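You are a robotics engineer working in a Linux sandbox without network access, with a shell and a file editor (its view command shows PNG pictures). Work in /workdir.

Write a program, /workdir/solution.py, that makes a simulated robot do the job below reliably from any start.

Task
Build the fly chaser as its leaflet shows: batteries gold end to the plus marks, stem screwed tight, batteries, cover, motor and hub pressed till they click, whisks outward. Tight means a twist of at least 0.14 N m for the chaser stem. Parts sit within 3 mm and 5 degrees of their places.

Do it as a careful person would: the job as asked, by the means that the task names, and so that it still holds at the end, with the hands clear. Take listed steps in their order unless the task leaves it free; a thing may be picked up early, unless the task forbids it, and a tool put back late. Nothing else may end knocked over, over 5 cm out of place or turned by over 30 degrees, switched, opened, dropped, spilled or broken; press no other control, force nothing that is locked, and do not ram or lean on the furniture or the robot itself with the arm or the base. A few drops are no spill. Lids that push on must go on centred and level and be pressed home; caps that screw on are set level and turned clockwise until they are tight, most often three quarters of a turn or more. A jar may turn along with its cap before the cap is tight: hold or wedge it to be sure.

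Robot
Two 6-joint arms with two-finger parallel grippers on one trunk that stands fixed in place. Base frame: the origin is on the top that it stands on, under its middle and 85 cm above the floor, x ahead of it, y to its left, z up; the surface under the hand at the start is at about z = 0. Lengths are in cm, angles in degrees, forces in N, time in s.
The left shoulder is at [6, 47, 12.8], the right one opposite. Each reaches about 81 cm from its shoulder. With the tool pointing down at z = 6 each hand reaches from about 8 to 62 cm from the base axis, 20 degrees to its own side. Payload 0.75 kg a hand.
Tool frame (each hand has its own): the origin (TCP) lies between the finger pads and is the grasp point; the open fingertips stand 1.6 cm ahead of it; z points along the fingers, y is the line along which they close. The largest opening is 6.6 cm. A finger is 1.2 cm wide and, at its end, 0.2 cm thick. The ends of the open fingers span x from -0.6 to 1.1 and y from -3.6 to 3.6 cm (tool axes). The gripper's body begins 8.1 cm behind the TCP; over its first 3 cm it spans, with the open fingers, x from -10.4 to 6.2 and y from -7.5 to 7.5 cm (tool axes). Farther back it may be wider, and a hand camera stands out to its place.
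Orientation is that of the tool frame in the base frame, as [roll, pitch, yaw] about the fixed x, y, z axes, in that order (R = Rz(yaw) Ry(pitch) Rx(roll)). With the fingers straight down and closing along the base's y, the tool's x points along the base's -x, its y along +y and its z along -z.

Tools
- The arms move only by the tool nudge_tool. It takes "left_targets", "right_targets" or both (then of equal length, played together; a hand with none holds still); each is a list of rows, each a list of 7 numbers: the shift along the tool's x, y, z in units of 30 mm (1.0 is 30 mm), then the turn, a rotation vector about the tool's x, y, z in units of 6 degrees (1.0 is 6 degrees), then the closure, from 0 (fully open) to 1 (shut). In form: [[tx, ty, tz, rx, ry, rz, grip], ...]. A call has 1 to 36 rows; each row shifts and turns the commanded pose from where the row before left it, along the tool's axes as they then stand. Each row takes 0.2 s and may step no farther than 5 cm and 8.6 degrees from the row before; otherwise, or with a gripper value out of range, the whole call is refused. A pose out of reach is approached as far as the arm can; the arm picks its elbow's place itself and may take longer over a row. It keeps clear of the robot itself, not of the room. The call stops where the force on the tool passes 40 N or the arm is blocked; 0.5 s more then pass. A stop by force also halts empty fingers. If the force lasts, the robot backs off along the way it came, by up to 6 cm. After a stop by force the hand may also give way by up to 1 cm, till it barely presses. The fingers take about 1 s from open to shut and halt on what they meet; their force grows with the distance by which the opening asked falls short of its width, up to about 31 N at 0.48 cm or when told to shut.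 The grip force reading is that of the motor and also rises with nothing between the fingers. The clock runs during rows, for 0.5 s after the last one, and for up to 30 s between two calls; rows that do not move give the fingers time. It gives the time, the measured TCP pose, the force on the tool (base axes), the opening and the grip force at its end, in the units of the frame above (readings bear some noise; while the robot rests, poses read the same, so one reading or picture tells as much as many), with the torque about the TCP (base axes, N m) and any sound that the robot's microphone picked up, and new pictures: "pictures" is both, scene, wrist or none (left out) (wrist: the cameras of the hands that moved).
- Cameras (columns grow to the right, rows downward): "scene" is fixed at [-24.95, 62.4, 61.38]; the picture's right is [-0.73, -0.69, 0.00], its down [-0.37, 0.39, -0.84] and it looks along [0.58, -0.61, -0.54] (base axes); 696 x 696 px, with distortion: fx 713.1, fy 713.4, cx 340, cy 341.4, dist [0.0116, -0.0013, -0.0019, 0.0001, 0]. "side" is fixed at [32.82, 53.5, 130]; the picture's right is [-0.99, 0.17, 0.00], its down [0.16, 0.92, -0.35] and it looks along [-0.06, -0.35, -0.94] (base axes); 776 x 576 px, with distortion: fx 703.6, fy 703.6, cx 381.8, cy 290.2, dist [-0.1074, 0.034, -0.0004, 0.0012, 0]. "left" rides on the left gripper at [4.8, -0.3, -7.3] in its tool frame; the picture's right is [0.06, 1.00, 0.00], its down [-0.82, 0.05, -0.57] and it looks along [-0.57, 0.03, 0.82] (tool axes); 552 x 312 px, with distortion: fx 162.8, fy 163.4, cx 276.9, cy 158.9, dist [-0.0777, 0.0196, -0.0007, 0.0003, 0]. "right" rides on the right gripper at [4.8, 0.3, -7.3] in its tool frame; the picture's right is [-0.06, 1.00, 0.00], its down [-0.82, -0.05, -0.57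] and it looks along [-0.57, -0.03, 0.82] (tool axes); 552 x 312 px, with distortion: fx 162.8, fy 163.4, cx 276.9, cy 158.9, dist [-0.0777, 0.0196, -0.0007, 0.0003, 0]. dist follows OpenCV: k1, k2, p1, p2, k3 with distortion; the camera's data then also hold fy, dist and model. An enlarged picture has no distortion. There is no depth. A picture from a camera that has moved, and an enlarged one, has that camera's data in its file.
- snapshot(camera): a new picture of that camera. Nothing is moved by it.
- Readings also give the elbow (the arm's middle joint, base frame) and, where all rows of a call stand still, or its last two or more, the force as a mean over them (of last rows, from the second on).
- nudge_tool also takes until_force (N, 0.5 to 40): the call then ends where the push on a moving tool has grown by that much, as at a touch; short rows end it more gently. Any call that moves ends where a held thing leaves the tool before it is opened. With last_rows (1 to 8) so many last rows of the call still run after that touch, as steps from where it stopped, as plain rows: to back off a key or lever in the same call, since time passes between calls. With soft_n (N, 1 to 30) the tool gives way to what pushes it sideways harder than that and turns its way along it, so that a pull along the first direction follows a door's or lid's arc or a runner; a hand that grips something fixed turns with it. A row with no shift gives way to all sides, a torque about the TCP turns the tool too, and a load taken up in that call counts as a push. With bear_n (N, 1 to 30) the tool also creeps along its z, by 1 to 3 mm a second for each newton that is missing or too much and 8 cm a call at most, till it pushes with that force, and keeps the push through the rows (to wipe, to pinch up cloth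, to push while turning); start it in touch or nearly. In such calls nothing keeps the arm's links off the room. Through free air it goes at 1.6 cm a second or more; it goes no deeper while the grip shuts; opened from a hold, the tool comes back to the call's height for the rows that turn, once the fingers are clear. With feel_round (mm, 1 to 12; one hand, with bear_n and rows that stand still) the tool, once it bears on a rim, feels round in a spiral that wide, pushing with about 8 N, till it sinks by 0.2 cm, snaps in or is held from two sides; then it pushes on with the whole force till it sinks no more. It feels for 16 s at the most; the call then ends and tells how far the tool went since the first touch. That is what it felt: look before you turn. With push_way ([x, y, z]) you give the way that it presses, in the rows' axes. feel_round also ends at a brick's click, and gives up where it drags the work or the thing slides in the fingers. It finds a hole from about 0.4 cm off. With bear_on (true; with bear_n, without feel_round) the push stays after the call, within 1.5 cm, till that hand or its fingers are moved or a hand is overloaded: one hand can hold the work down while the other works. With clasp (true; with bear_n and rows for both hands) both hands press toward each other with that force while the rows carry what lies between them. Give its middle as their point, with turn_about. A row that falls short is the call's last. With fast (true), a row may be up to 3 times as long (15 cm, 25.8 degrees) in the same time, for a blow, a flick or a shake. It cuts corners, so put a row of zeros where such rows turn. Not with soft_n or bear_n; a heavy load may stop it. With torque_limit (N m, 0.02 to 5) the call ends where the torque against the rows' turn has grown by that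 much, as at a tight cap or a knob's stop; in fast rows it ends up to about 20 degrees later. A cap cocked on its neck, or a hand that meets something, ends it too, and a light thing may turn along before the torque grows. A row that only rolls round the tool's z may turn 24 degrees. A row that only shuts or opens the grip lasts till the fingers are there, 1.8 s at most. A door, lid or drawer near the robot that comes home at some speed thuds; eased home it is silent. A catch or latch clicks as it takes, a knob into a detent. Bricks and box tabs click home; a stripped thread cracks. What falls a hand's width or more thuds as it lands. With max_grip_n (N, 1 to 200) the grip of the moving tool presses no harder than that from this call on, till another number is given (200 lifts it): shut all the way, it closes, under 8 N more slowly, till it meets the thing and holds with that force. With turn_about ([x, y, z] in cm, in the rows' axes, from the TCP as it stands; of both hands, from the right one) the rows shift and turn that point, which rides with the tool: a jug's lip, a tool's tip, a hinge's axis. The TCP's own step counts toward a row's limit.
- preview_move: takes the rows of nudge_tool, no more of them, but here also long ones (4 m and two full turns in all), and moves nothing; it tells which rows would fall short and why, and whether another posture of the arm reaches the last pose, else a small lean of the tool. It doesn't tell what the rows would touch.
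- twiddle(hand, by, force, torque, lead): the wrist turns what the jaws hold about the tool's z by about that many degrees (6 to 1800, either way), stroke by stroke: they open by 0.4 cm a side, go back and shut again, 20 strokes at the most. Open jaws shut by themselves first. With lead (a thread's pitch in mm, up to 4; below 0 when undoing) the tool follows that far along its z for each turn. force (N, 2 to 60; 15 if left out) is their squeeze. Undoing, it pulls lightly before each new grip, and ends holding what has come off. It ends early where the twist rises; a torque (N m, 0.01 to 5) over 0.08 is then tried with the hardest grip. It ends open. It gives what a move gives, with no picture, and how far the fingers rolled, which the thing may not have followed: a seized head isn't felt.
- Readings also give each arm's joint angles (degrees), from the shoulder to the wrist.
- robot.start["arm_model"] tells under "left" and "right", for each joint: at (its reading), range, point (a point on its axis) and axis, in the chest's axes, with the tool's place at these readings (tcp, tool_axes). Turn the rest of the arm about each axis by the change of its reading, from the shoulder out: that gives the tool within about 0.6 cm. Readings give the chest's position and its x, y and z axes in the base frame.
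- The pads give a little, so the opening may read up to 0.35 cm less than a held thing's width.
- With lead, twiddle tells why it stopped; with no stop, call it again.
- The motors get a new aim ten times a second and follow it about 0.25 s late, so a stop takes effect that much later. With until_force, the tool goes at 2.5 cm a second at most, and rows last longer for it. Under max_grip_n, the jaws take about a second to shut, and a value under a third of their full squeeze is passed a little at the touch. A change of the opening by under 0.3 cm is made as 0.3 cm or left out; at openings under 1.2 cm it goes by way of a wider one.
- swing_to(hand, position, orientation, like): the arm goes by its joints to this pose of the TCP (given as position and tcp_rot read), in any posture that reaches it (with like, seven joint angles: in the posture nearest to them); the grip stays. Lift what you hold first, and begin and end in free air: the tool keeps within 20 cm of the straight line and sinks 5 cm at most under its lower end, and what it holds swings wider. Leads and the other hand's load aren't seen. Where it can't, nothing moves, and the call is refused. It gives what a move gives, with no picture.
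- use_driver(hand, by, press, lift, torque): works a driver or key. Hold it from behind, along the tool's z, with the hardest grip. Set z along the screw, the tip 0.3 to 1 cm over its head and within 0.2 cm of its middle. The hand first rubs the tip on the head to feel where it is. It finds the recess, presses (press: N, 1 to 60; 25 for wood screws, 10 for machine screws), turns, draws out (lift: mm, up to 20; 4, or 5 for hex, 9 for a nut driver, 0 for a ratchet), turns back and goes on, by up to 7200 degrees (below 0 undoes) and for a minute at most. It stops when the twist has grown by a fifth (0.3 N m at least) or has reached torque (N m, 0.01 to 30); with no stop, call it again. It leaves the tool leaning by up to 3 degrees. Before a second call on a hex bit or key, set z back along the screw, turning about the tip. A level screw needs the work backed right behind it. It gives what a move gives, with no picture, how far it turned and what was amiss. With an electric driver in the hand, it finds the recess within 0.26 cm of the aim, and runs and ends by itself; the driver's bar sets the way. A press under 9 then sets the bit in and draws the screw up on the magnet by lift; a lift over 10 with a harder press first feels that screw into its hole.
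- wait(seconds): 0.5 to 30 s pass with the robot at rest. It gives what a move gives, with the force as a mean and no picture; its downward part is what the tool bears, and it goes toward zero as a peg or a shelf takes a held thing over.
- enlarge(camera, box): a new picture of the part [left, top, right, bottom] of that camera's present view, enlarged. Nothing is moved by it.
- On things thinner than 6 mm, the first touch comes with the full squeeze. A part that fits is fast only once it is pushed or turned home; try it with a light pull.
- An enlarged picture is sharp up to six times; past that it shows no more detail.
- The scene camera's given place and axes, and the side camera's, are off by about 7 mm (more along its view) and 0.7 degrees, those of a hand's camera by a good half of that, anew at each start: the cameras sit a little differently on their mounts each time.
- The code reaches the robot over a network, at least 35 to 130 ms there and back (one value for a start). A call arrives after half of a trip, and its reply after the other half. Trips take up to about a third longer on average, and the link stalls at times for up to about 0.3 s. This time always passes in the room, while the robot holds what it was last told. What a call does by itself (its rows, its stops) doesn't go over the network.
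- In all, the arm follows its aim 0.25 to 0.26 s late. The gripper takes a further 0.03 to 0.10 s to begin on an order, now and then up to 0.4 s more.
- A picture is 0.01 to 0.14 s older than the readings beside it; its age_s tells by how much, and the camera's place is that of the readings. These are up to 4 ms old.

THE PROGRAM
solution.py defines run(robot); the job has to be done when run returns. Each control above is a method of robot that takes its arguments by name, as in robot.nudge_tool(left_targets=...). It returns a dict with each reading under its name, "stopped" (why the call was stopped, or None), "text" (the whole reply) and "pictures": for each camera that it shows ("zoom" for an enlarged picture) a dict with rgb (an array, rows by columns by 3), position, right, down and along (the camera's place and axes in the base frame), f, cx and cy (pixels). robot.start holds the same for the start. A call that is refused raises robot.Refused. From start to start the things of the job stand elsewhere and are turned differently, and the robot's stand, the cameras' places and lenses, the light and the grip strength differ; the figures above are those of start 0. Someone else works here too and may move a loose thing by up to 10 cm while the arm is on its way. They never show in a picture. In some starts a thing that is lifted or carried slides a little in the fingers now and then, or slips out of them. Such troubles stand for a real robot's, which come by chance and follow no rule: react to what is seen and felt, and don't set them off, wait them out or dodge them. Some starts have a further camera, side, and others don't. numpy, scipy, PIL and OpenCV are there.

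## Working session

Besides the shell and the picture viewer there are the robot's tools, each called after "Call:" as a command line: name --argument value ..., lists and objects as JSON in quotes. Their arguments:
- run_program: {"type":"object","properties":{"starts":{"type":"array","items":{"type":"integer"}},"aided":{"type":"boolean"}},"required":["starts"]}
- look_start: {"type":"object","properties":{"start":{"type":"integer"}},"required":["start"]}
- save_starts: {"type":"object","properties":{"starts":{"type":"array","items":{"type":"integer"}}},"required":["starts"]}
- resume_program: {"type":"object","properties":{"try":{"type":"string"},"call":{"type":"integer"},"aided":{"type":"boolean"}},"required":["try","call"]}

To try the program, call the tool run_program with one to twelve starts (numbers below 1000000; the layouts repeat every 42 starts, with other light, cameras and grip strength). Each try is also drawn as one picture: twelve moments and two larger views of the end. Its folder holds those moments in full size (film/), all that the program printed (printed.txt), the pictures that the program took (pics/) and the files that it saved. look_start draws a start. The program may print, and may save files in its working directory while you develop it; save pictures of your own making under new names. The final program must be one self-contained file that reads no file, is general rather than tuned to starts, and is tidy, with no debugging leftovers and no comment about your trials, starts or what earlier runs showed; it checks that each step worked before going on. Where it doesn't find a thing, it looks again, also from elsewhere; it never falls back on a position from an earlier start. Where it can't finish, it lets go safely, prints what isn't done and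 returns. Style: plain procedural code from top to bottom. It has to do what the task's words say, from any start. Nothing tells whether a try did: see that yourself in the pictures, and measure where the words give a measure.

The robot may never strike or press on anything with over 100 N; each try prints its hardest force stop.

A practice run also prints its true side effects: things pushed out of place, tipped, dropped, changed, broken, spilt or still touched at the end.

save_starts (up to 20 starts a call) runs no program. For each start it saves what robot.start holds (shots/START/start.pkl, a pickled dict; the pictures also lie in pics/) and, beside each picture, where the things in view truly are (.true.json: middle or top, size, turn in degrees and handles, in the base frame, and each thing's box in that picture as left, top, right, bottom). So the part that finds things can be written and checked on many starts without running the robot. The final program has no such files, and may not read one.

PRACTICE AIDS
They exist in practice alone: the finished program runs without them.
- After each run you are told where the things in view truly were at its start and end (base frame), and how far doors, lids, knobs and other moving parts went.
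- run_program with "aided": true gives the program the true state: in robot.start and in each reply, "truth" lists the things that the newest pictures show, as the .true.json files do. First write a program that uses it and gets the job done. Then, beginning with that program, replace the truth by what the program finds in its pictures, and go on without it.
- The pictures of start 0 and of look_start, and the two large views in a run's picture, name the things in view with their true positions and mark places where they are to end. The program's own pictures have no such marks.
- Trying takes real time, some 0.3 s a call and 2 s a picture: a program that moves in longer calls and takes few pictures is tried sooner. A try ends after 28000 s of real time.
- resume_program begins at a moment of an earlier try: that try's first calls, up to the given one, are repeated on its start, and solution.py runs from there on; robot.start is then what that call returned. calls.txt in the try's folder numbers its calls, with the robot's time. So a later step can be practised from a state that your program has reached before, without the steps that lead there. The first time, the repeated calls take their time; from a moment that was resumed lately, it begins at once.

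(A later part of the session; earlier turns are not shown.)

```bash
cd /workdir; cat src/a_math.py src/b_shapes.py src/d_arm.py
```

```text
from contextlib import suppress
from itertools import islice, product

import cv2
import numpy as np
from numpy.linalg import inv
from scipy.sparse.csgraph import dijkstra
from scipy.spatial import ConvexHull
from scipy.spatial.distance import cdist
from scipy.spatial.transform import Rotation

# ---------------------------------------------------------------------------
# Poses are 4 x 4 matrices; lengths are in cm and angles in degrees.
# ---------------------------------------------------------------------------

X, Y, Z = np.eye(3)


def rot(vector):
    return cv2.Rodrigues(np.radians(np.asarray(vector, float)))[0]


def rotvec(R):
    return np.degrees(Rotation.from_matrix(R[:3, :3]).as_rotvec())


def pose(R=None, p=(0, 0, 0)):
    T = np.eye(4)
    if R is not None:
        T[:3, :3] = R
    T[:3, 3] = p
    return T


def shift(*p):
    return pose(None, np.ravel(p))


def turn(vector):
    return pose(rot(vector))


def apply(T, points):
    return np.asarray(points, float) @ T[:3, :3].T + T[:3, 3]


def norm(v):
    return np.linalg.norm(v, axis=-1)


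def unit(v):
    return np.asarray(v, float) / (norm(v)[..., None] + 1e-12)


def angle(a, b):
    return np.degrees(np.arccos(np.clip(unit(a) @ unit(b), -1, 1)))


def heading(v):
    return np.degrees(np.arctan2(v[1], v[0]))


def frames(x, z):
    """The rotation, or the stack of them, with this z axis whose x axis is nearest to x."""
    z = unit(z)
    y = unit(np.cross(z, x))
    return np.stack(np.broadcast_arrays(np.cross(y, z), y, z), -1)


def gap(A, B):
    """The shift and the turn, in world axes, that take pose A to pose B."""
    return np.r_[B[:3, 3] - A[:3, 3], rotvec(B[:3, :3] @ A[:3, :3].T)]


def moved(T, step):
    return pose(rot(step[3:]) @ T[:3, :3], T[:3, 3] + step[:3])


def ramp(v, low, high):
    return np.clip((v - low) / (high - low), 0, 1)


# ---------------------------------------------------------------------------
# Shapes: sets of painted convex solids.  Parts are drawn as they sit in the finished chaser.
# ---------------------------------------------------------------------------

NOTHING, HIDDEN, TEAL, RED, PINK, BLUE, GOLD, BLACK, WHITE, WOOD, HOLE, STEEL, GREEN, PAINTS = range(14)
PLAIN = (TEAL, RED, PINK, BLUE, BLACK, GREEN)
BOTH = (-1, 1)


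def box(x, y, z, fillet=0.0):
    """The corners of a box; a single number stands for the span from minus it to it."""
    x, y, z = ((-v, v) if np.isscalar(v) else v for v in (x, y, z))
    corners = np.array([(a, b, c) for a in x for b in y for c in z], float)
    if not fillet:
        return corners
    signs = np.sign(corners - corners.mean(0))
    ways = unit([w for w in np.ndindex(3, 3, 3) if max(w) == 2 and sum(w) != 3])
    return (corners[:, None] + fillet * signs[:, None] * (ways - 1)).reshape(-1, 3)


def lathe(profile, at=(0, 0), n=32):
    """The corners of a round solid about z, from pairs of radius and height."""
    a = np.arange(n) * 2 * np.pi / n
    return np.array([(at[0] + r * c, at[1] + r * s, z) for r, z in profile for c, s in zip(np.cos(a), np.sin(a))])


def along_x(corners):
    return corners[:, [2, 0, 1]]


def make_shape(solids):
    points, edges, sides, planes, balls = [], [], [], [], []
    for paint, corners in solids:
        hull = ConvexHull(corners)
        face, k = np.nonzero(hull.neighbors > np.arange(len(hull.neighbors))[:, None])
        normals = hull.equations[np.c_[face, hull.neighbors[face, k]], :3]
        bent = np.sum(normals[:, 0] * normals[:, 1], 1) < 0.99999
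        edges.append(hull.simplices[face[:, None], (k[:, None] + [1, 2]) % 3][bent] + sum(map(len, points)))
        sides.append(normals[bent])
        points.append(corners)
        planes.append(np.unique(hull.equations.round(5), axis=0).astype(np.float32))
        middle = (corners.min(0) + corners.max(0)) / 2
        balls.append([*middle, norm(corners - middle).max()])
    bounds = np.array([(corners.min(0), corners.max(0)) for corners in points], np.float32)
    points, edges, sides = map(np.concatenate, (points, edges, sides))
    skin = np.linspace(*points[edges.T], 16).reshape(-1, 3)
    skin = skin[np.unique(np.floor(skin / 1.1), axis=0, return_index=True)[1]]
    return dict(solids=solids, points=points, edges=edges, sides=sides, planes=planes, skin=np.c_[skin, np.full(len(skin), 0.3)],
                sharp=np.sum(sides[:, 0] * sides[:, 1], 1) < 0.75, balls=np.array(balls), bounds=bounds,
                paint=np.array([paint for paint, _ in solids]), spin=np.zeros(3))


HOLDER_X, CELL_Y, STUD_X, DECK_Z, BOARD_Z = -3.0, 1.61, 4.68, 2.19, 0.8
SOCKET_X = 1.99


def base_solids():
    deck, stud = DECK_Z, (STUD_X, 0)
    solids = [(TEAL, box(7.3, 4.48, (0, deck), 0.26)),
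              (BLACK, box((-6.3, 0.3), 2.71, (deck - 0.1, deck + 0.01))),
              (BLACK, lathe([(1.41, deck), (1.41, 2.44), (1.36, 2.49)], stud)),
              (STEEL, lathe([(0.375, 2.49), (0.375, 3.73), (0.275, 3.85)], stud, 16))]
    for j in BOTH:
        y = j * CELL_Y
        solids += [(BLACK, box((HOLDER_X + j * 3.13, HOLDER_X + j * 3.41), 3.0, (deck, 4.2))),
                   (GOLD, box((-2.88, -0.36), (y - 0.675, y + 0.675), (deck, deck + 0.02)))]
        for k in BOTH:
            clip = (HOLDER_X + k * 1.5, HOLDER_X + k * 2.1)
            solids += [(BLACK, box((HOLDER_X + k * 1.22, HOLDER_X + k * 3.41), (j * 2.72, j * 3.0), (deck, 4.2))),
                       (BLACK, box(clip, (y - 0.8, y + 0.8), (deck, deck + 0.37))),
                       (STEEL, box((HOLDER_X + k * 2.67, HOLDER_X + k * 3.1), (y - 0.37, y + 0.37), (deck + 0.3, 3.76)))]
            solids += [(BLACK, box(clip, (y + i * 0.8, y + i * 0.95), (deck, deck + 1.2))) for i in BOTH]
    return solids


def hub_solids():
    solids = [(RED, lathe([(0.895, 0), (0.895, 1.59)])), (RED, box(2.0, 0.5, (0, 1.589))),
              (HOLE, lathe([(0.36, -0.005), (0.36, 1.595)], n=16))]
    for k in BOTH:
        solids += [(RED, box((k * 1.27, k * 2.7), 0.72, (0, 1.59))),
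                   (HOLE, box((k * SOCKET_X - 0.415, k * SOCKET_X + 0.415), 0.415, (0.4, 1.595)))]
    return solids


def whisk_solids():
    rim = [(0.8, 0.51), (9.8, 1.39), (13.27, 1.23), (13.75, 1.03), (13.95, 0.55)]
    return [(BLACK, box(0.8, 0.7, (0, 1.6), 0.12)), (BLACK, box(0.4, 0.4, (-1.21, 0.2), 0.1)),
            (PINK, np.array([(x, k * y, z) for x, y in rim for k in BOTH for z in (0.91, 1.09)]))] + [
        (STEEL, lathe([(r, 1.04), (r, 1.1)], (x, 0), 20)) for x, r in ((6.9, 0.59), (9.41, 0.79), (12.12, 0.89))]


def board_solids():
    solids = [(WOOD, box(11.45, 31, (0, BOARD_Z))), (WOOD, box((-2.2, 8.7), (18.15, 18.85), (BOARD_Z, 3.08)))]
    solids += [(WOOD, box((x - 0.68, x + 0.68), (27.37, 28.73), (BOARD_Z, 2.1))) for x in (0.03, 6.52)]
    for y in CRADLES:
        solids += [(WOOD, box((-8.35, -6.35), (y - 0.2, y + 0.2), (BOARD_Z, 1.1)))]
        solids += [(WOOD, box((-7.35 + k * 0.75, -7.35 + k * 1.0), (y - 0.2, y + 0.2), (BOARD_Z, 1.9))) for k in BOTH]
    return solids


def finger_solids(opening, paint):
    """The two fingers in the tool frame: first their wedges, then their heels."""
    wedge = np.array([(x, y, z) for x, z, ys in ((-0.1, 1.55, (0, 0.08)), (0.93, 1.47, (0, 0.08)),
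                                                 (-1.78, -3, (0.46, 1.97)), (1.83, -3, (0.46, 1.97))) for y in ys])
    heel = np.array([(x, y, z) for x, z, out in ((-1.78, -3, 2.0), (1.9, -2.9, 2.3), (2.55, -3.9, 2.6), (2.75, -5, 2.8),
                                                 (1.9, -8, 3.4), (-1.6, -8, 3.2), (-2.7, -5, 2.8)) for y in (0.46, out)])
    return [(tint, (corners + [0, opening / 2, 0]) * [1, k, 1]) for tint, corners in ((paint, wedge), (HIDDEN, heel)) for k in BOTH]


CRADLES = (14.3, 17.9, 23.3, 26.9)
SHAPES = {name: make_shape(solids) for name, solids in dict(
    base=base_solids(),
    battery=[(BLUE, along_x(lathe([(0.64, -2.5), (0.72, -2.42), (0.72, 0.66)], n=24))),
             (GOLD, along_x(lathe([(0.72, 0.66), (0.72, 2.28), (0.64, 2.36)], n=24))),
             (GOLD, along_x(lathe([(0.27, 2.36), (0.27, 2.5)], n=12)))],
    cover=[(WHITE, box(3.75, 3.37, (0, 2.31))), (WHITE, box(2.01, 0.66, (2.0, 3.86), 0.15))],
    stem=[(STEEL, lathe([(1.09, 0), (1.09, 12)])), (HOLE, lathe([(0.44, -0.005), (0.44, 1)], n=16)),
          (STEEL, lathe([(0.595, 12), (0.595, 13.15), (0.54, 13.31), (0.4, 13.4)], n=20))],
    motor=[(TEAL, lathe([(1.63, 0), (1.7, 0.07), (1.7, 2.98)])), (WHITE, lathe([(1.705, 2.98), (1.705, 3.6)])),
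           (TEAL, lathe([(1.7, 3.6), (1.7, 4.13), (1.46, 4.48)])), (HOLE, lathe([(0.64, -0.005), (0.64, 1)], n=20)),
           (STEEL, lathe([(0.25, 4.48), (0.25, 5.53), (0.15, 5.68)], n=12))],
    hub=hub_solids(),
    whisk=whisk_solids(),
    board=board_solids(),
    leaflet=[(WHITE, np.array([(x + d, y, z) for x, z in ((-9.6, 0.75), (4.7, 26.5)) for y in (-21, 21) for d in (0, 0.15)]))],
    scale=[(GREEN, box((-6.9, 8.6), 8.25, (0, 17), 1.0)), (STEEL, box((-8.9, 10.0), 9.9, (19.9, 20.3))),
           (WHITE, along_x(lathe([(7.6, -8.3), (7.6, -6.8)], (0, 8.5))))],
    printer=[(BLACK, box((-9.4, 5.7), 5.9, (0, 7.7), 0.3)), (BLACK, box((-15.7, -9.4), 3.95, (0, 3.05), 0.3)),
             (BLACK, box((-3.75, 5.7), 5.9, (7.7, 10.6), 0.6)), (WHITE, lathe([(1, 7.7), (1, 7.95)], (-7.3, -2.5), 12))],
    table=[(HIDDEN, box(150, 150, (-5, 0)))],
    trunk=[(HIDDEN, lathe([(5.6, 0), (5.6, 8)], n=12)),
           (HIDDEN, np.r_[lathe([(3, 8)], n=8), lathe([(3, 60)], (-18, 0), 8)])] + [
        (HIDDEN, lathe(profile, (6, 47 * k), 12)) for k in BOTH for profile in ([(11, 0), (11, 1)], [(7, 0), (7, 8), (5, 16)])],
).items()}
SHAPES['battery']['spin'], SHAPES['stem']['spin'], SHAPES['motor']['spin'] = X, Z, Z


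def make_body(name, T, **more):
    return dict(name=name, shape=SHAPES[name], T=T, **more)


# ---------------------------------------------------------------------------
# The arms: kinematics and clearance
# ---------------------------------------------------------------------------

HANDS = ('left', 'right')
OTHER = dict(left='right', right='left')
SHOULDER = dict(left=np.array([6, 47, 12.8]), right=np.array([6, -47, 12.8]))
SIGNS = dict(left=np.array([-1, 1, 1, -1, 1, -1]), right=np.ones(6))
LOWEST, HIGHEST = np.array([-175, -104, 2, -175, -105, -175]), np.array([175, 70, 178, 175, 126, 175])
UPPER_ARM, FOREARM, HAND_LENGTH = np.array([5.955, 0, 30]), 30.0, 19.98
MOUNTS = dict(left=pose(rot([-28.05, -26.48, 83.54]), (4.77, -0.27, -7.37)),
              right=pose(rot([-26.78, -28.58, 90.17]), (4.8, 0.27, -7.37)))
FULL_OPENING = 6.6


def hinge(axis, degrees):
    """Turns about the axis with this number, as a stack of poses."""
    i, j = (axis + 1) % 3, (axis + 2) % 3
    T = np.zeros(np.shape(degrees) + (4, 4)) + np.eye(4)
    T[..., i, i] = T[..., j, j] = np.cos(np.radians(degrees))
    T[..., j, i] = np.sin(np.radians(degrees))
    T[..., i, j] = -T[..., j, i]
    return T


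def links(hand, joints):
    """The poses of upper arm, forearm and tool, for one set of joint angles or many."""
    a = np.moveaxis(joints * SIGNS[hand], -1, 0)
    upper = shift(SHOULDER[hand]) @ hinge(2, a[0]) @ hinge(1, a[1])
    fore = upper @ shift(UPPER_ARM) @ hinge(1, a[2])
    return upper, fore, fore @ shift(FOREARM * Z) @ hinge(2, a[3]) @ hinge(1, a[4]) @ hinge(2, a[5]) @ shift(HAND_LENGTH * Z)


def tool_at(hand, joints):
    return links(hand, joints)[2]


def joints_for(hand, T, near=None):
    """Joint angles for tool poses, with the wrist least twisted or nearest to a posture; nan where out of reach."""
    x, y, z = np.moveaxis(T[..., :3, 3] - HAND_LENGTH * T[..., :3, 2] - SHOULDER[hand], -1, 0)
    upper, kink = norm(UPPER_ARM), np.arctan2(UPPER_ARM[0], UPPER_ARM[2])
    cos = (x ** 2 + y ** 2 + z ** 2 - upper ** 2 - FOREARM ** 2) / (2 * upper * FOREARM)
    bend = np.arccos(np.where(abs(cos) < 1, cos, np.nan))
    lean = np.arctan2(np.hypot(x, y), z) - np.arctan2(FOREARM * np.sin(bend), upper + FOREARM * cos)
    arm = np.degrees([np.arctan2(y, x), lean - kink, bend + kink])
    M = hinge(1, -arm[1] - arm[2]) @ hinge(2, -arm[0]) @ T
    both = [np.stack([*arm, *np.degrees([np.arctan2(k * M[..., 1, 2], k * M[..., 0, 2]), k * np.arccos(M[..., 2, 2].clip(-1, 1)),
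                                         np.arctan2(k * M[..., 2, 1], -k * M[..., 2, 0])])], -1) * SIGNS[hand] for k in BOTH]
    cost = [abs(q[..., 3:4]) if near is None else abs(q - near)[..., 3:5].sum(-1, keepdims=True) for q in both]
    return np.where(cost[0] < cost[1], *both)


def joint_room(joints):
    """Degrees that a posture keeps from the joints' stops, from the straight elbow and from folding the hand on to the shoulder."""
    room = np.minimum(np.minimum(joints - LOWEST, HIGHEST - joints).min(-1), joints[..., 2] - 22)
    folded = joints[..., 2] + 0.4 * joints[..., 4] * np.cos(np.radians(joints[..., 3]))
    return np.nan_to_num(np.minimum(room, 176 - folded), nan=-99)


def ball_row(a, b, radius, count):
    return np.column_stack([np.linspace(a, b, count), np.full(count, radius)])


FINGER_BALLS = np.concatenate([ball_row((x0, y, z), (x1, y, z), r, 4) for x0, x1, y, z, r in (
    (-0.4, 0.85, 0.1, 1.48, 0.1), (-0.4, 0.9, 0.18, 1.0, 0.17), (-0.4, 0.9, 0.3, 0.45, 0.26), (-0.45, 0.9, 0.47, -0.2, 0.36),
    (-0.6, 0.95, 0.7, -1.0, 0.5), (-0.8, 1.05, 0.97, -2.0, 0.65), (-1.1, 1.4, 1.3, -3.2, 0.85), (-1.6, 1.7, 1.6, -4.8, 1.15),
    (-0.7, 0.7, 1.9, -6.8, 1.4))])
HAND_BALLS = np.concatenate([
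    ball_row((-1.0, -6.1, -9.3), (-1.0, 6.1, -9.3), 1.7, 7), ball_row((1.0, -6.1, -9.3), (1.0, 6.1, -9.3), 1.7, 7),
    ball_row((0, 0, -12.2), (0, 0, -20), 3.5, 4), ball_row((3.2, 0, -9), (5, 0, -8), 1.3, 2),
    ball_row((-6.7, -1.2, -12), (-6.7, 1.2, -12), 1.9, 2), ball_row((-8.9, -1.2, -10.8), (-8.9, 1.2, -10.8), 1.9, 2),
    ball_row((-4, 0, -12), (-4, 0, -12), 1.8, 1)])
FOREARM_BALLS = np.concatenate([ball_row((0, 0, 0), (0, 0, 0), 5, 1), ball_row((0, 0, 4), (0, 0, 27), 3.9, 7)])
UPPER_BALLS = ball_row((0, 0, 14), (0, 0, 30), 3.6, 5)
FINGERS = 2 * len(FINGER_BALLS)


def carried(T, balls):
    """Balls, given in the frame of a pose or of a stack of poses, in the world."""
    middles = balls[:, :3] @ np.swapaxes(T[..., :3, :3], -1, -2) + T[..., None, :3, 3]
    return np.concatenate([middles, np.broadcast_to(balls[:, 3:], middles.shape[:-1] + (1,))], -1)


def hand_balls(opening):
    return np.concatenate([(FINGER_BALLS + [0, opening / 2, 0, 0]) * [1, k, 1, 1] for k in BOTH] + [HAND_BALLS])


def arm_balls(hand, joints, tool_balls):
    """Balls that cover an arm, beginning with those that ride on its tool."""
    upper, fore, tool = links(hand, joints)
    return np.concatenate([carried(tool, tool_balls), carried(fore, FOREARM_BALLS), carried(upper, UPPER_BALLS)], -2)


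def off_box(points, low, high):
    out = np.maximum(low - points, points - high)
    return norm(np.maximum(out, 0)) + np.minimum(out.max(-1), 0)


def clearance(balls, bodies, most=4.0):
    """How far each ball is from the bodies, less the leeway that a body asks for."""
    flat = balls.reshape(-1, 4).astype(np.float32)
    room = np.full(len(flat), most, np.float32)
    for body in bodies:
        radii = flat[:, 3] + np.float32(body.get('leeway', 0))
        if 'balls' in body:
            local, middles = flat[:, :3], body['balls'][:, :3]
            rows = np.flatnonzero(off_box(local, middles.min(0) - 5, middles.max(0) + 5) - radii < room)
            apart = cdist(local[rows], middles) - body['balls'][:, 3]
            room[rows] = np.minimum(room[rows], apart.min(1) - radii[rows])
            continue
        bounds = body['shape']['bounds']
        local = apply(inv(body['T']), flat[:, :3]).astype(np.float32)
        near = np.flatnonzero(off_box(local, bounds[:, 0].min(0), bounds[:, 1].max(0)) - radii < room)
        for (low, high), planes in zip(bounds, body['shape']['planes']) if len(near) else ():
            apart = off_box(local[near], low, high) - radii[near]
            close = apart < room[near]
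            rows = near[close]
            outside = (local[rows] @ planes[:, :3].T + planes[:, 3]).max(1) - radii[rows]
            room[rows] = np.minimum(room[rows], np.maximum(apart[close], outside))
    return room.reshape(balls.shape[:-1])
```

```bash
cd /workdir; cat src/e_move.py
```

```text
# ---------------------------------------------------------------------------
# Moving.  Poses and postures are the true ones: the readings plus the offsets found by calibration.
# ---------------------------------------------------------------------------

STICTION = np.array([0.24, 0.58, 0.46, 0.12, 0.08, 0.3])
STIFFNESS = np.array([1.2, 3.7, 3.2, 1.1, 1.3, 0.4])
NIMBLE = np.array([0.1, 0.08, 0.2, 1, 1, 0])
DOWN = rot(180 * Y)
HOME = {hand: joints_for(hand, pose(DOWN, (24, 0.8 * SHOULDER[hand][1], 30))) for hand in HANDS}
# Ever freer tries at a route: how many postures on the way, how far a held part may rise, and the clearance to keep.
ROUTE_STAGES = ((0, 3, 2.8), (50, 3, 2.8), (80, 7, 2.8), (100, 12, 2.8), (120, np.inf, 2.8), (160, np.inf, 2.0), (250, np.inf, 1.3))
state = {}


class Trouble(Exception):
    """A step did not work."""


class NoWay(Trouble):
    """A move was not begun, as no way was found for it."""


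def begin(robot):
    state.clear()
    state.update(robot=robot, reading=robot.start, stirred=False, doubt=0, clicks=0, latched=0, things=[], empty=[], tried=[],
                 random=np.random.default_rng(0))
    for hand in HANDS:
        state[hand] = dict(offsets=np.zeros(6), seat=MOUNTS[hand], mount=MOUNTS[hand], closure=0.0, held=None, command=None,
                           way=np.zeros(6), came_from=None)


def read_tool(hand):
    reading = state['reading']
    return pose(Rotation.from_euler('xyz', reading[hand + '_tcp_rot'], degrees=True).as_matrix(), reading[hand + '_position'])


def read_joints(hand):
    """The joint readings, sharpened by the finer reading of the tool's place."""
    joints = np.delete(state['reading'][hand + '_joint angles'], 2)
    miss = read_tool(hand)[:3, 3] - tool_at(hand, joints)[:3, 3]
    return joints + np.linalg.lstsq(jacobian(hand, joints)[:3], miss, rcond=0.05)[0]


def jacobian(hand, joints, point=(0, 0, 0)):
    """The shift of a point on the tool, and the tool's turn, per degree of each joint."""
    T = tool_at(hand, joints) @ shift(point)
    return np.column_stack([gap(T, near @ shift(point)) for near in tool_at(hand, joints + 0.01 * np.eye(6))]) / 0.01


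def posture(hand):
    return read_joints(hand) + state[hand]['offsets']


def tool(hand):
    return tool_at(hand, posture(hand))


def opening(hand):
    return state['reading'][hand + '_opening']


def listen(reply):
    """Counts the push fits that snap home, less those that pop out again: for the part in work, and for all."""
    heard = reply.get('heard') or ''
    change = heard.count('snap') - heard.count('pop')
    state.update(clicks=max(state['clicks'] + change, 0), latched=state['latched'] + change)
    return reply


def call(control, commands=None, may_stop=False, **arguments):
    """Uses a control of the robot and keeps the readings, the arms' commands and the places of held things up to date."""
    before, commands = {hand: read_joints(hand) for hand in HANDS}, commands or {}
    try:
        reply = listen(getattr(state['robot'], control)(**arguments))
    except state['robot'].Refused as refusal:
        raise NoWay(f'the robot refused: {refusal}')
    stopped = reply['stopped'] or next((key for key in reply if 'out of reach' in key), '')
    state.update(reading=reply, stirred=control != 'wait')
    if reply['stopped'] or reply.get('heard'): note(control, extra(reply))  # debug
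    for hand in HANDS:
        arm, went = state[hand], read_joints(hand) - before[hand]
        arm['way'] = np.where(abs(went) > 0.12, np.sign(went), arm['way'])
        arm['command'] = None if stopped else commands.get(hand, arm['command'])
        if hand in commands:
            arm['came_from'] = before[hand] + arm['offsets'] if 'force' in stopped and not may_stop else None
    for hand in HANDS:
        body = state[hand]['held']
        if body is not None:
            body['T'] = tool(hand) @ body['in_hand']
            if opening(hand) < body['width'] - 0.7 or f'({hand} hand): the held thing left' in stopped:
                state[hand]['held'], body['slipped'] = None, True
                raise Trouble(f"the {body['name']} slipped out of the fingers")
    if stopped and not may_stop:
        raise Trouble(stopped.split(';')[0])
    return reply


def sag(hand, joints):
    """How far the arm's weight pulls each joint off its command."""
    return 1.18 * jacobian(hand, joints, -HAND_LENGTH * Z)[2] + 1.05 * jacobian(hand, joints)[2] * [0, 0, 0, 1, 1, 0]


def swing(hand, joints):
    """Goes to a posture along a straight line in joint space; by rows where the robot might choose another posture."""
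    now = posture(hand)
    command = joints - state[hand]['offsets'] + sag(hand, joints) + STICTION * np.clip(joints - now, -1, 1)
    T = tool_at(hand, command)
    if min(joints[4], now[4]) > 10 and abs(joints[3]) < 100:
        with suppress(NoWay):
            return call('swing_to', {hand: command}, hand=hand, position=T[:3, 3].tolist(), like=np.insert(command, 2, 0).tolist(),
                        orientation=Rotation.from_matrix(T[:3, :3]).as_euler('xyz', degrees=True).tolist())
    poses = tool_at(hand, np.linspace(command_of(hand), command, 13))
    count = int(12 * max(max(norm(step[:3]) / 3.5, norm(step[3:]) / 7) for step in map(gap, poses, poses[1:]))) + 2
    for commands in np.array_split(np.linspace(command_of(hand), command, count + 1)[1:], count // 36 + 1):
        send(hand, commands)


def command_of(hand):
    """The joint angles that the arm is told to hold; after a stop they are the measured ones."""
    if state[hand]['command'] is None:
        state[hand]['command'] = read_joints(hand)
    return state[hand]['command']


def send(hand, commands, **options):
    """Runs through commanded joint angles, one row for each."""
    arm = state[hand]
    poses = tool_at(hand, np.vstack([command_of(hand), commands]))
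    rows = [[*(D[:3, 3] / 3).tolist(), *(rotvec(D) / 6).tolist(), arm['closure']] for D in inv(poses[:-1]) @ poses[1:]]
    arm['way'] = np.clip(arm['way'] + (commands[-1] - arm['command']) / STICTION, -1, 1)
    return call('nudge_tool', {hand: commands[-1]}, pictures='none', **{hand + '_targets': rows}, **options)


def follow(hand, postures, **options):
    """Follows postures closely: each joint's command leads by its stiction in the way that it is going."""
    arm = state[hand]
    now = last = posture(hand)
    way, commands = arm['way'], []
    for joints in postures:
        going = abs(joints - last) > 0.08
        way, last = np.where(going, np.sign(joints - last), way), np.where(going, joints, last)
        commands.append(command_of(hand) + joints - now + STICTION * (way - arm['way']))
    return send(hand, np.array(commands), **options)


def lean(hand, force, point, rows=4):
    """Adds a force, in N, to what a point on the tool presses with: each joint is strained by its share."""
    torques = np.degrees(force @ jacobian(hand, posture(hand), point)[:3]) / 100
    return send(hand, command_of(hand) + np.linspace(0, torques / STIFFNESS, rows + 1)[1:], may_stop=True)


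def relax(hand):
    """Takes the strain out of an arm that presses or pulls."""
    if state[hand]['command'] is not None:
        joints = read_joints(hand)
        send(hand, np.linspace(state[hand]['command'], joints + sag(hand, joints), 5)[1:], may_stop=True)
        state[hand]['way'] = np.zeros(6)


def line_of(A, B, pace):
    """Evenly spaced poses from A, which is left out, to B."""
    step = gap(A, B)
    count = int(min(max(norm(step[:3]) / pace, norm(step[3:]) / 6), 35)) + 1
    return np.array([moved(A, step * k / count) for k in range(1, count + 1)])


def glide(hand, T, pace=1.5, **options):
    """Moves the tool along a straight line, by so many cm a row."""
    postures = joints_for(hand, line_of(tool(hand), T, pace), posture(hand))
    if not ((postures > LOWEST) & (postures < HIGHEST) & (postures[:, 2:3] > 15)).all():
        raise NoWay('the way is out of reach')
    return follow(hand, postures, **options)


def miss_of(hand, T, point):
    return gap(tool(hand) @ shift(point), T @ shift(point))


def settle(hand, T, point=(0, 0, 0), within=0.15):
    """Glides to a pose and makes up for what the soft joints fall short by."""
    glide(hand, T, 0.8)
    for _ in range(3):
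        miss = miss_of(hand, T, point)
        if norm(miss[:3]) < 2 * within and norm(miss[3:]) < 0.9:
            break
        follow(hand, [joints_for(hand, T, posture(hand))])


def force_on(hand):
    return np.array(state['reading'][hand + '_force'])


def steering(hand, point, way, by):
    """The turns of the light joints that shift a point on the tool by so much across a way."""
    J = (np.eye(3) - np.outer(way, way)) @ jacobian(hand, posture(hand), point)[:3]
    return NIMBLE * np.linalg.lstsq(J * NIMBLE, by, rcond=0.01)[0]


def creep(hand, T, point, way, within, most=0.8, tries=8):
    """Inches along a way till a point on the tool is as far as at pose T, while the light wrist joints steer it.

    The command runs only so many cm ahead of the tool, and no farther once the tool bears on something;
    so many more steps may only steer.  Returns by how much the point falls short."""
    across, lead, idle = np.eye(3) - np.outer(way, way), 0.0, force_on(hand)
    miss = miss_of(hand, T, point)[:3]
    while tries > 0 and (miss @ way > 0.08 or norm(across @ miss) > within):
        bearing = (idle - force_on(hand)) @ way > 5 + 4 * most
        stride = 0.2 if miss @ way > 0.08 and lead < most and not bearing else 0.0
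        step = np.linalg.solve(jacobian(hand, posture(hand), point), np.r_[stride * way, 0, 0, 0])
        if norm(across @ miss) > 0.06 or not stride:
            step += steering(hand, point, way, 0.6 * unit(across @ miss) * min(norm(across @ miss), 0.3))
        trace.append((round(miss @ way * 100), *(across @ miss * 100)[:2].round().astype(int).tolist(), (idle - force_on(hand)) @ way))  # debug
        send(hand, [command_of(hand) + step])
        before, miss = miss, miss_of(hand, T, point)[:3]
        lead, tries = max(lead + stride + (miss - before) @ way, 0), tries - (0.1 if stride else 2 if bearing else 1)
    note('creep', *['%d:%d,%d/%d' % t for t in trace], miss); trace.clear()  # debug
    return miss @ way


def grip(hand, width):
    arm = state[hand]
    arm['closure'] = float(np.clip(1 - width / FULL_OPENING, 0, 1))
    return call('nudge_tool', pictures='none', **{hand + '_targets': [[0.0] * 6 + [arm['closure']]]})


def things_but(*left_out):
    return [body for body in state['things'] if not any(body is other for other in left_out)]


def arm_body(hand):
    return dict(balls=arm_balls(hand, posture(hand), hand_balls(opening(hand))))


def obstacles(hand, *left_out):
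    return things_but(state[hand]['held'], *left_out) + [arm_body(OTHER[hand])]


def tool_balls(hand):
    balls, held = hand_balls(opening(hand)), state[hand]['held']
    return balls if held is None else np.vstack([balls, carried(held['in_hand'], held['shape']['skin'])])


def room_at(hand, postures, bodies, balls=None):
    """The clearance of the arm, and of what it holds, at postures."""
    return clearance(arm_balls(hand, postures, tool_balls(hand) if balls is None else balls), bodies).min(-1)


def strides(hand, a, b, length):
    """How many pieces a joint move must be cut into for no part of the arm to go farther than a length in each."""
    return int(abs(b - a) @ [0.9, 0.9, 0.7, 0.3, 0.4, 0.22] / length) + 1


def ways_out(hand, joints, count):
    """Random postures that hold the tool above where this one does, turned alike."""
    T = np.tile(tool_at(hand, joints), (count, 1, 1))
    T[:, :3, 3] += state['random'].uniform((-0.4, -0.4, 1), (0.4, 0.4, 1), (count, 3)) * state['random'].uniform(2, 24, (count, 1))
    return joints_for(hand, T, joints)


def route(hand, goal):
    """Postures, joined by straight joint moves, that lead clear of everything to the goal; a part is carried as low as can be."""
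    start, bodies, balls = posture(hand), obstacles(hand), tool_balls(hand)
    ends = room_at(hand, np.array([start, goal]), bodies, balls)
    seeds = np.array([start, goal, (start + goal) / 2, HOME[hand]])
    level = tool_at(hand, seeds[:2])[:, 2, 3].max(initial=10) if state[hand]['held'] is not None else np.inf
    for count, above, margin in ROUTE_STAGES if ends[1] > 0.2 else ():
        vias = np.tile(seeds, (5 * count, 1)) + state['random'].normal((0, -10, 0, 0, 0, 0), (14, 14, 14, 25, 25, 25), (20 * count, 6))
        vias = np.vstack([ways_out(hand, joints, count // 8) for joints in (start, goal)] + [vias])
        x, _, z = tool_at(hand, vias)[:, :3, 3].T
        vias = vias[(joint_room(vias) > 3) & (vias[:, 2] < 140) & (x > 12) & (z > 4) & (z < level + above)][:count]
        nodes = np.vstack([start, goal, vias[room_at(hand, vias, bodies, balls) > margin] if len(vias) else vias])
        cost = cdist(*[nodes * [1, 1, 1, 0.5, 0.6, 0.3]] * 2) + 20
        free = set()
        for _ in range(150):
            far, before = dijkstra(cost, indices=1, return_predecessors=True)
            if np.isinf(far[0]):
                break
            path = [0]
            while path[-1] != 1:
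                path.append(before[path[-1]])
            for a, b in zip(path, path[1:]):
                if (a, b) not in free:
                    way = np.linspace(nodes[a], nodes[b], strides(hand, nodes[a], nodes[b], 3) + 1)
                    places = tool_at(hand, way)[:, :3, 3]
                    needed = np.minimum((ends - 0.3 + 0.15 * cdist(places, tool_at(hand, seeds[:2])[:, :3, 3])).min(1), margin)
                    if places[:, 2].max() > level + above + 1 or (room_at(hand, way, bodies, balls) < needed).any():
                        cost[a, b] = cost[b, a] = np.inf
                        break
                    free.add((a, b))
            else:
                return nodes[path]
    raise NoWay(f'no free way for the {hand} arm')


def travel(hand, goal):
    """Takes the arm to a posture by a free way."""
    path = route(hand, goal)
    for a, b in zip(path, path[1:]):
        places = tool_at(hand, np.linspace(a, b, 9))[:, :3, 3]
        count = int(max(norm(np.diff(places, axis=0)).sum() / 28, (places[[0, -1], 2].min() - places[:, 2].min()) / 2.5)) + 1
        for joints in np.linspace(a, b, count + 1)[1:]:
            swing(hand, joints)


def park(hand):
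    """Takes an empty hand out of the way."""
    if state[hand]['held'] is None and abs(posture(hand) - HOME[hand]).max() > 4:
        travel(hand, HOME[hand])
```

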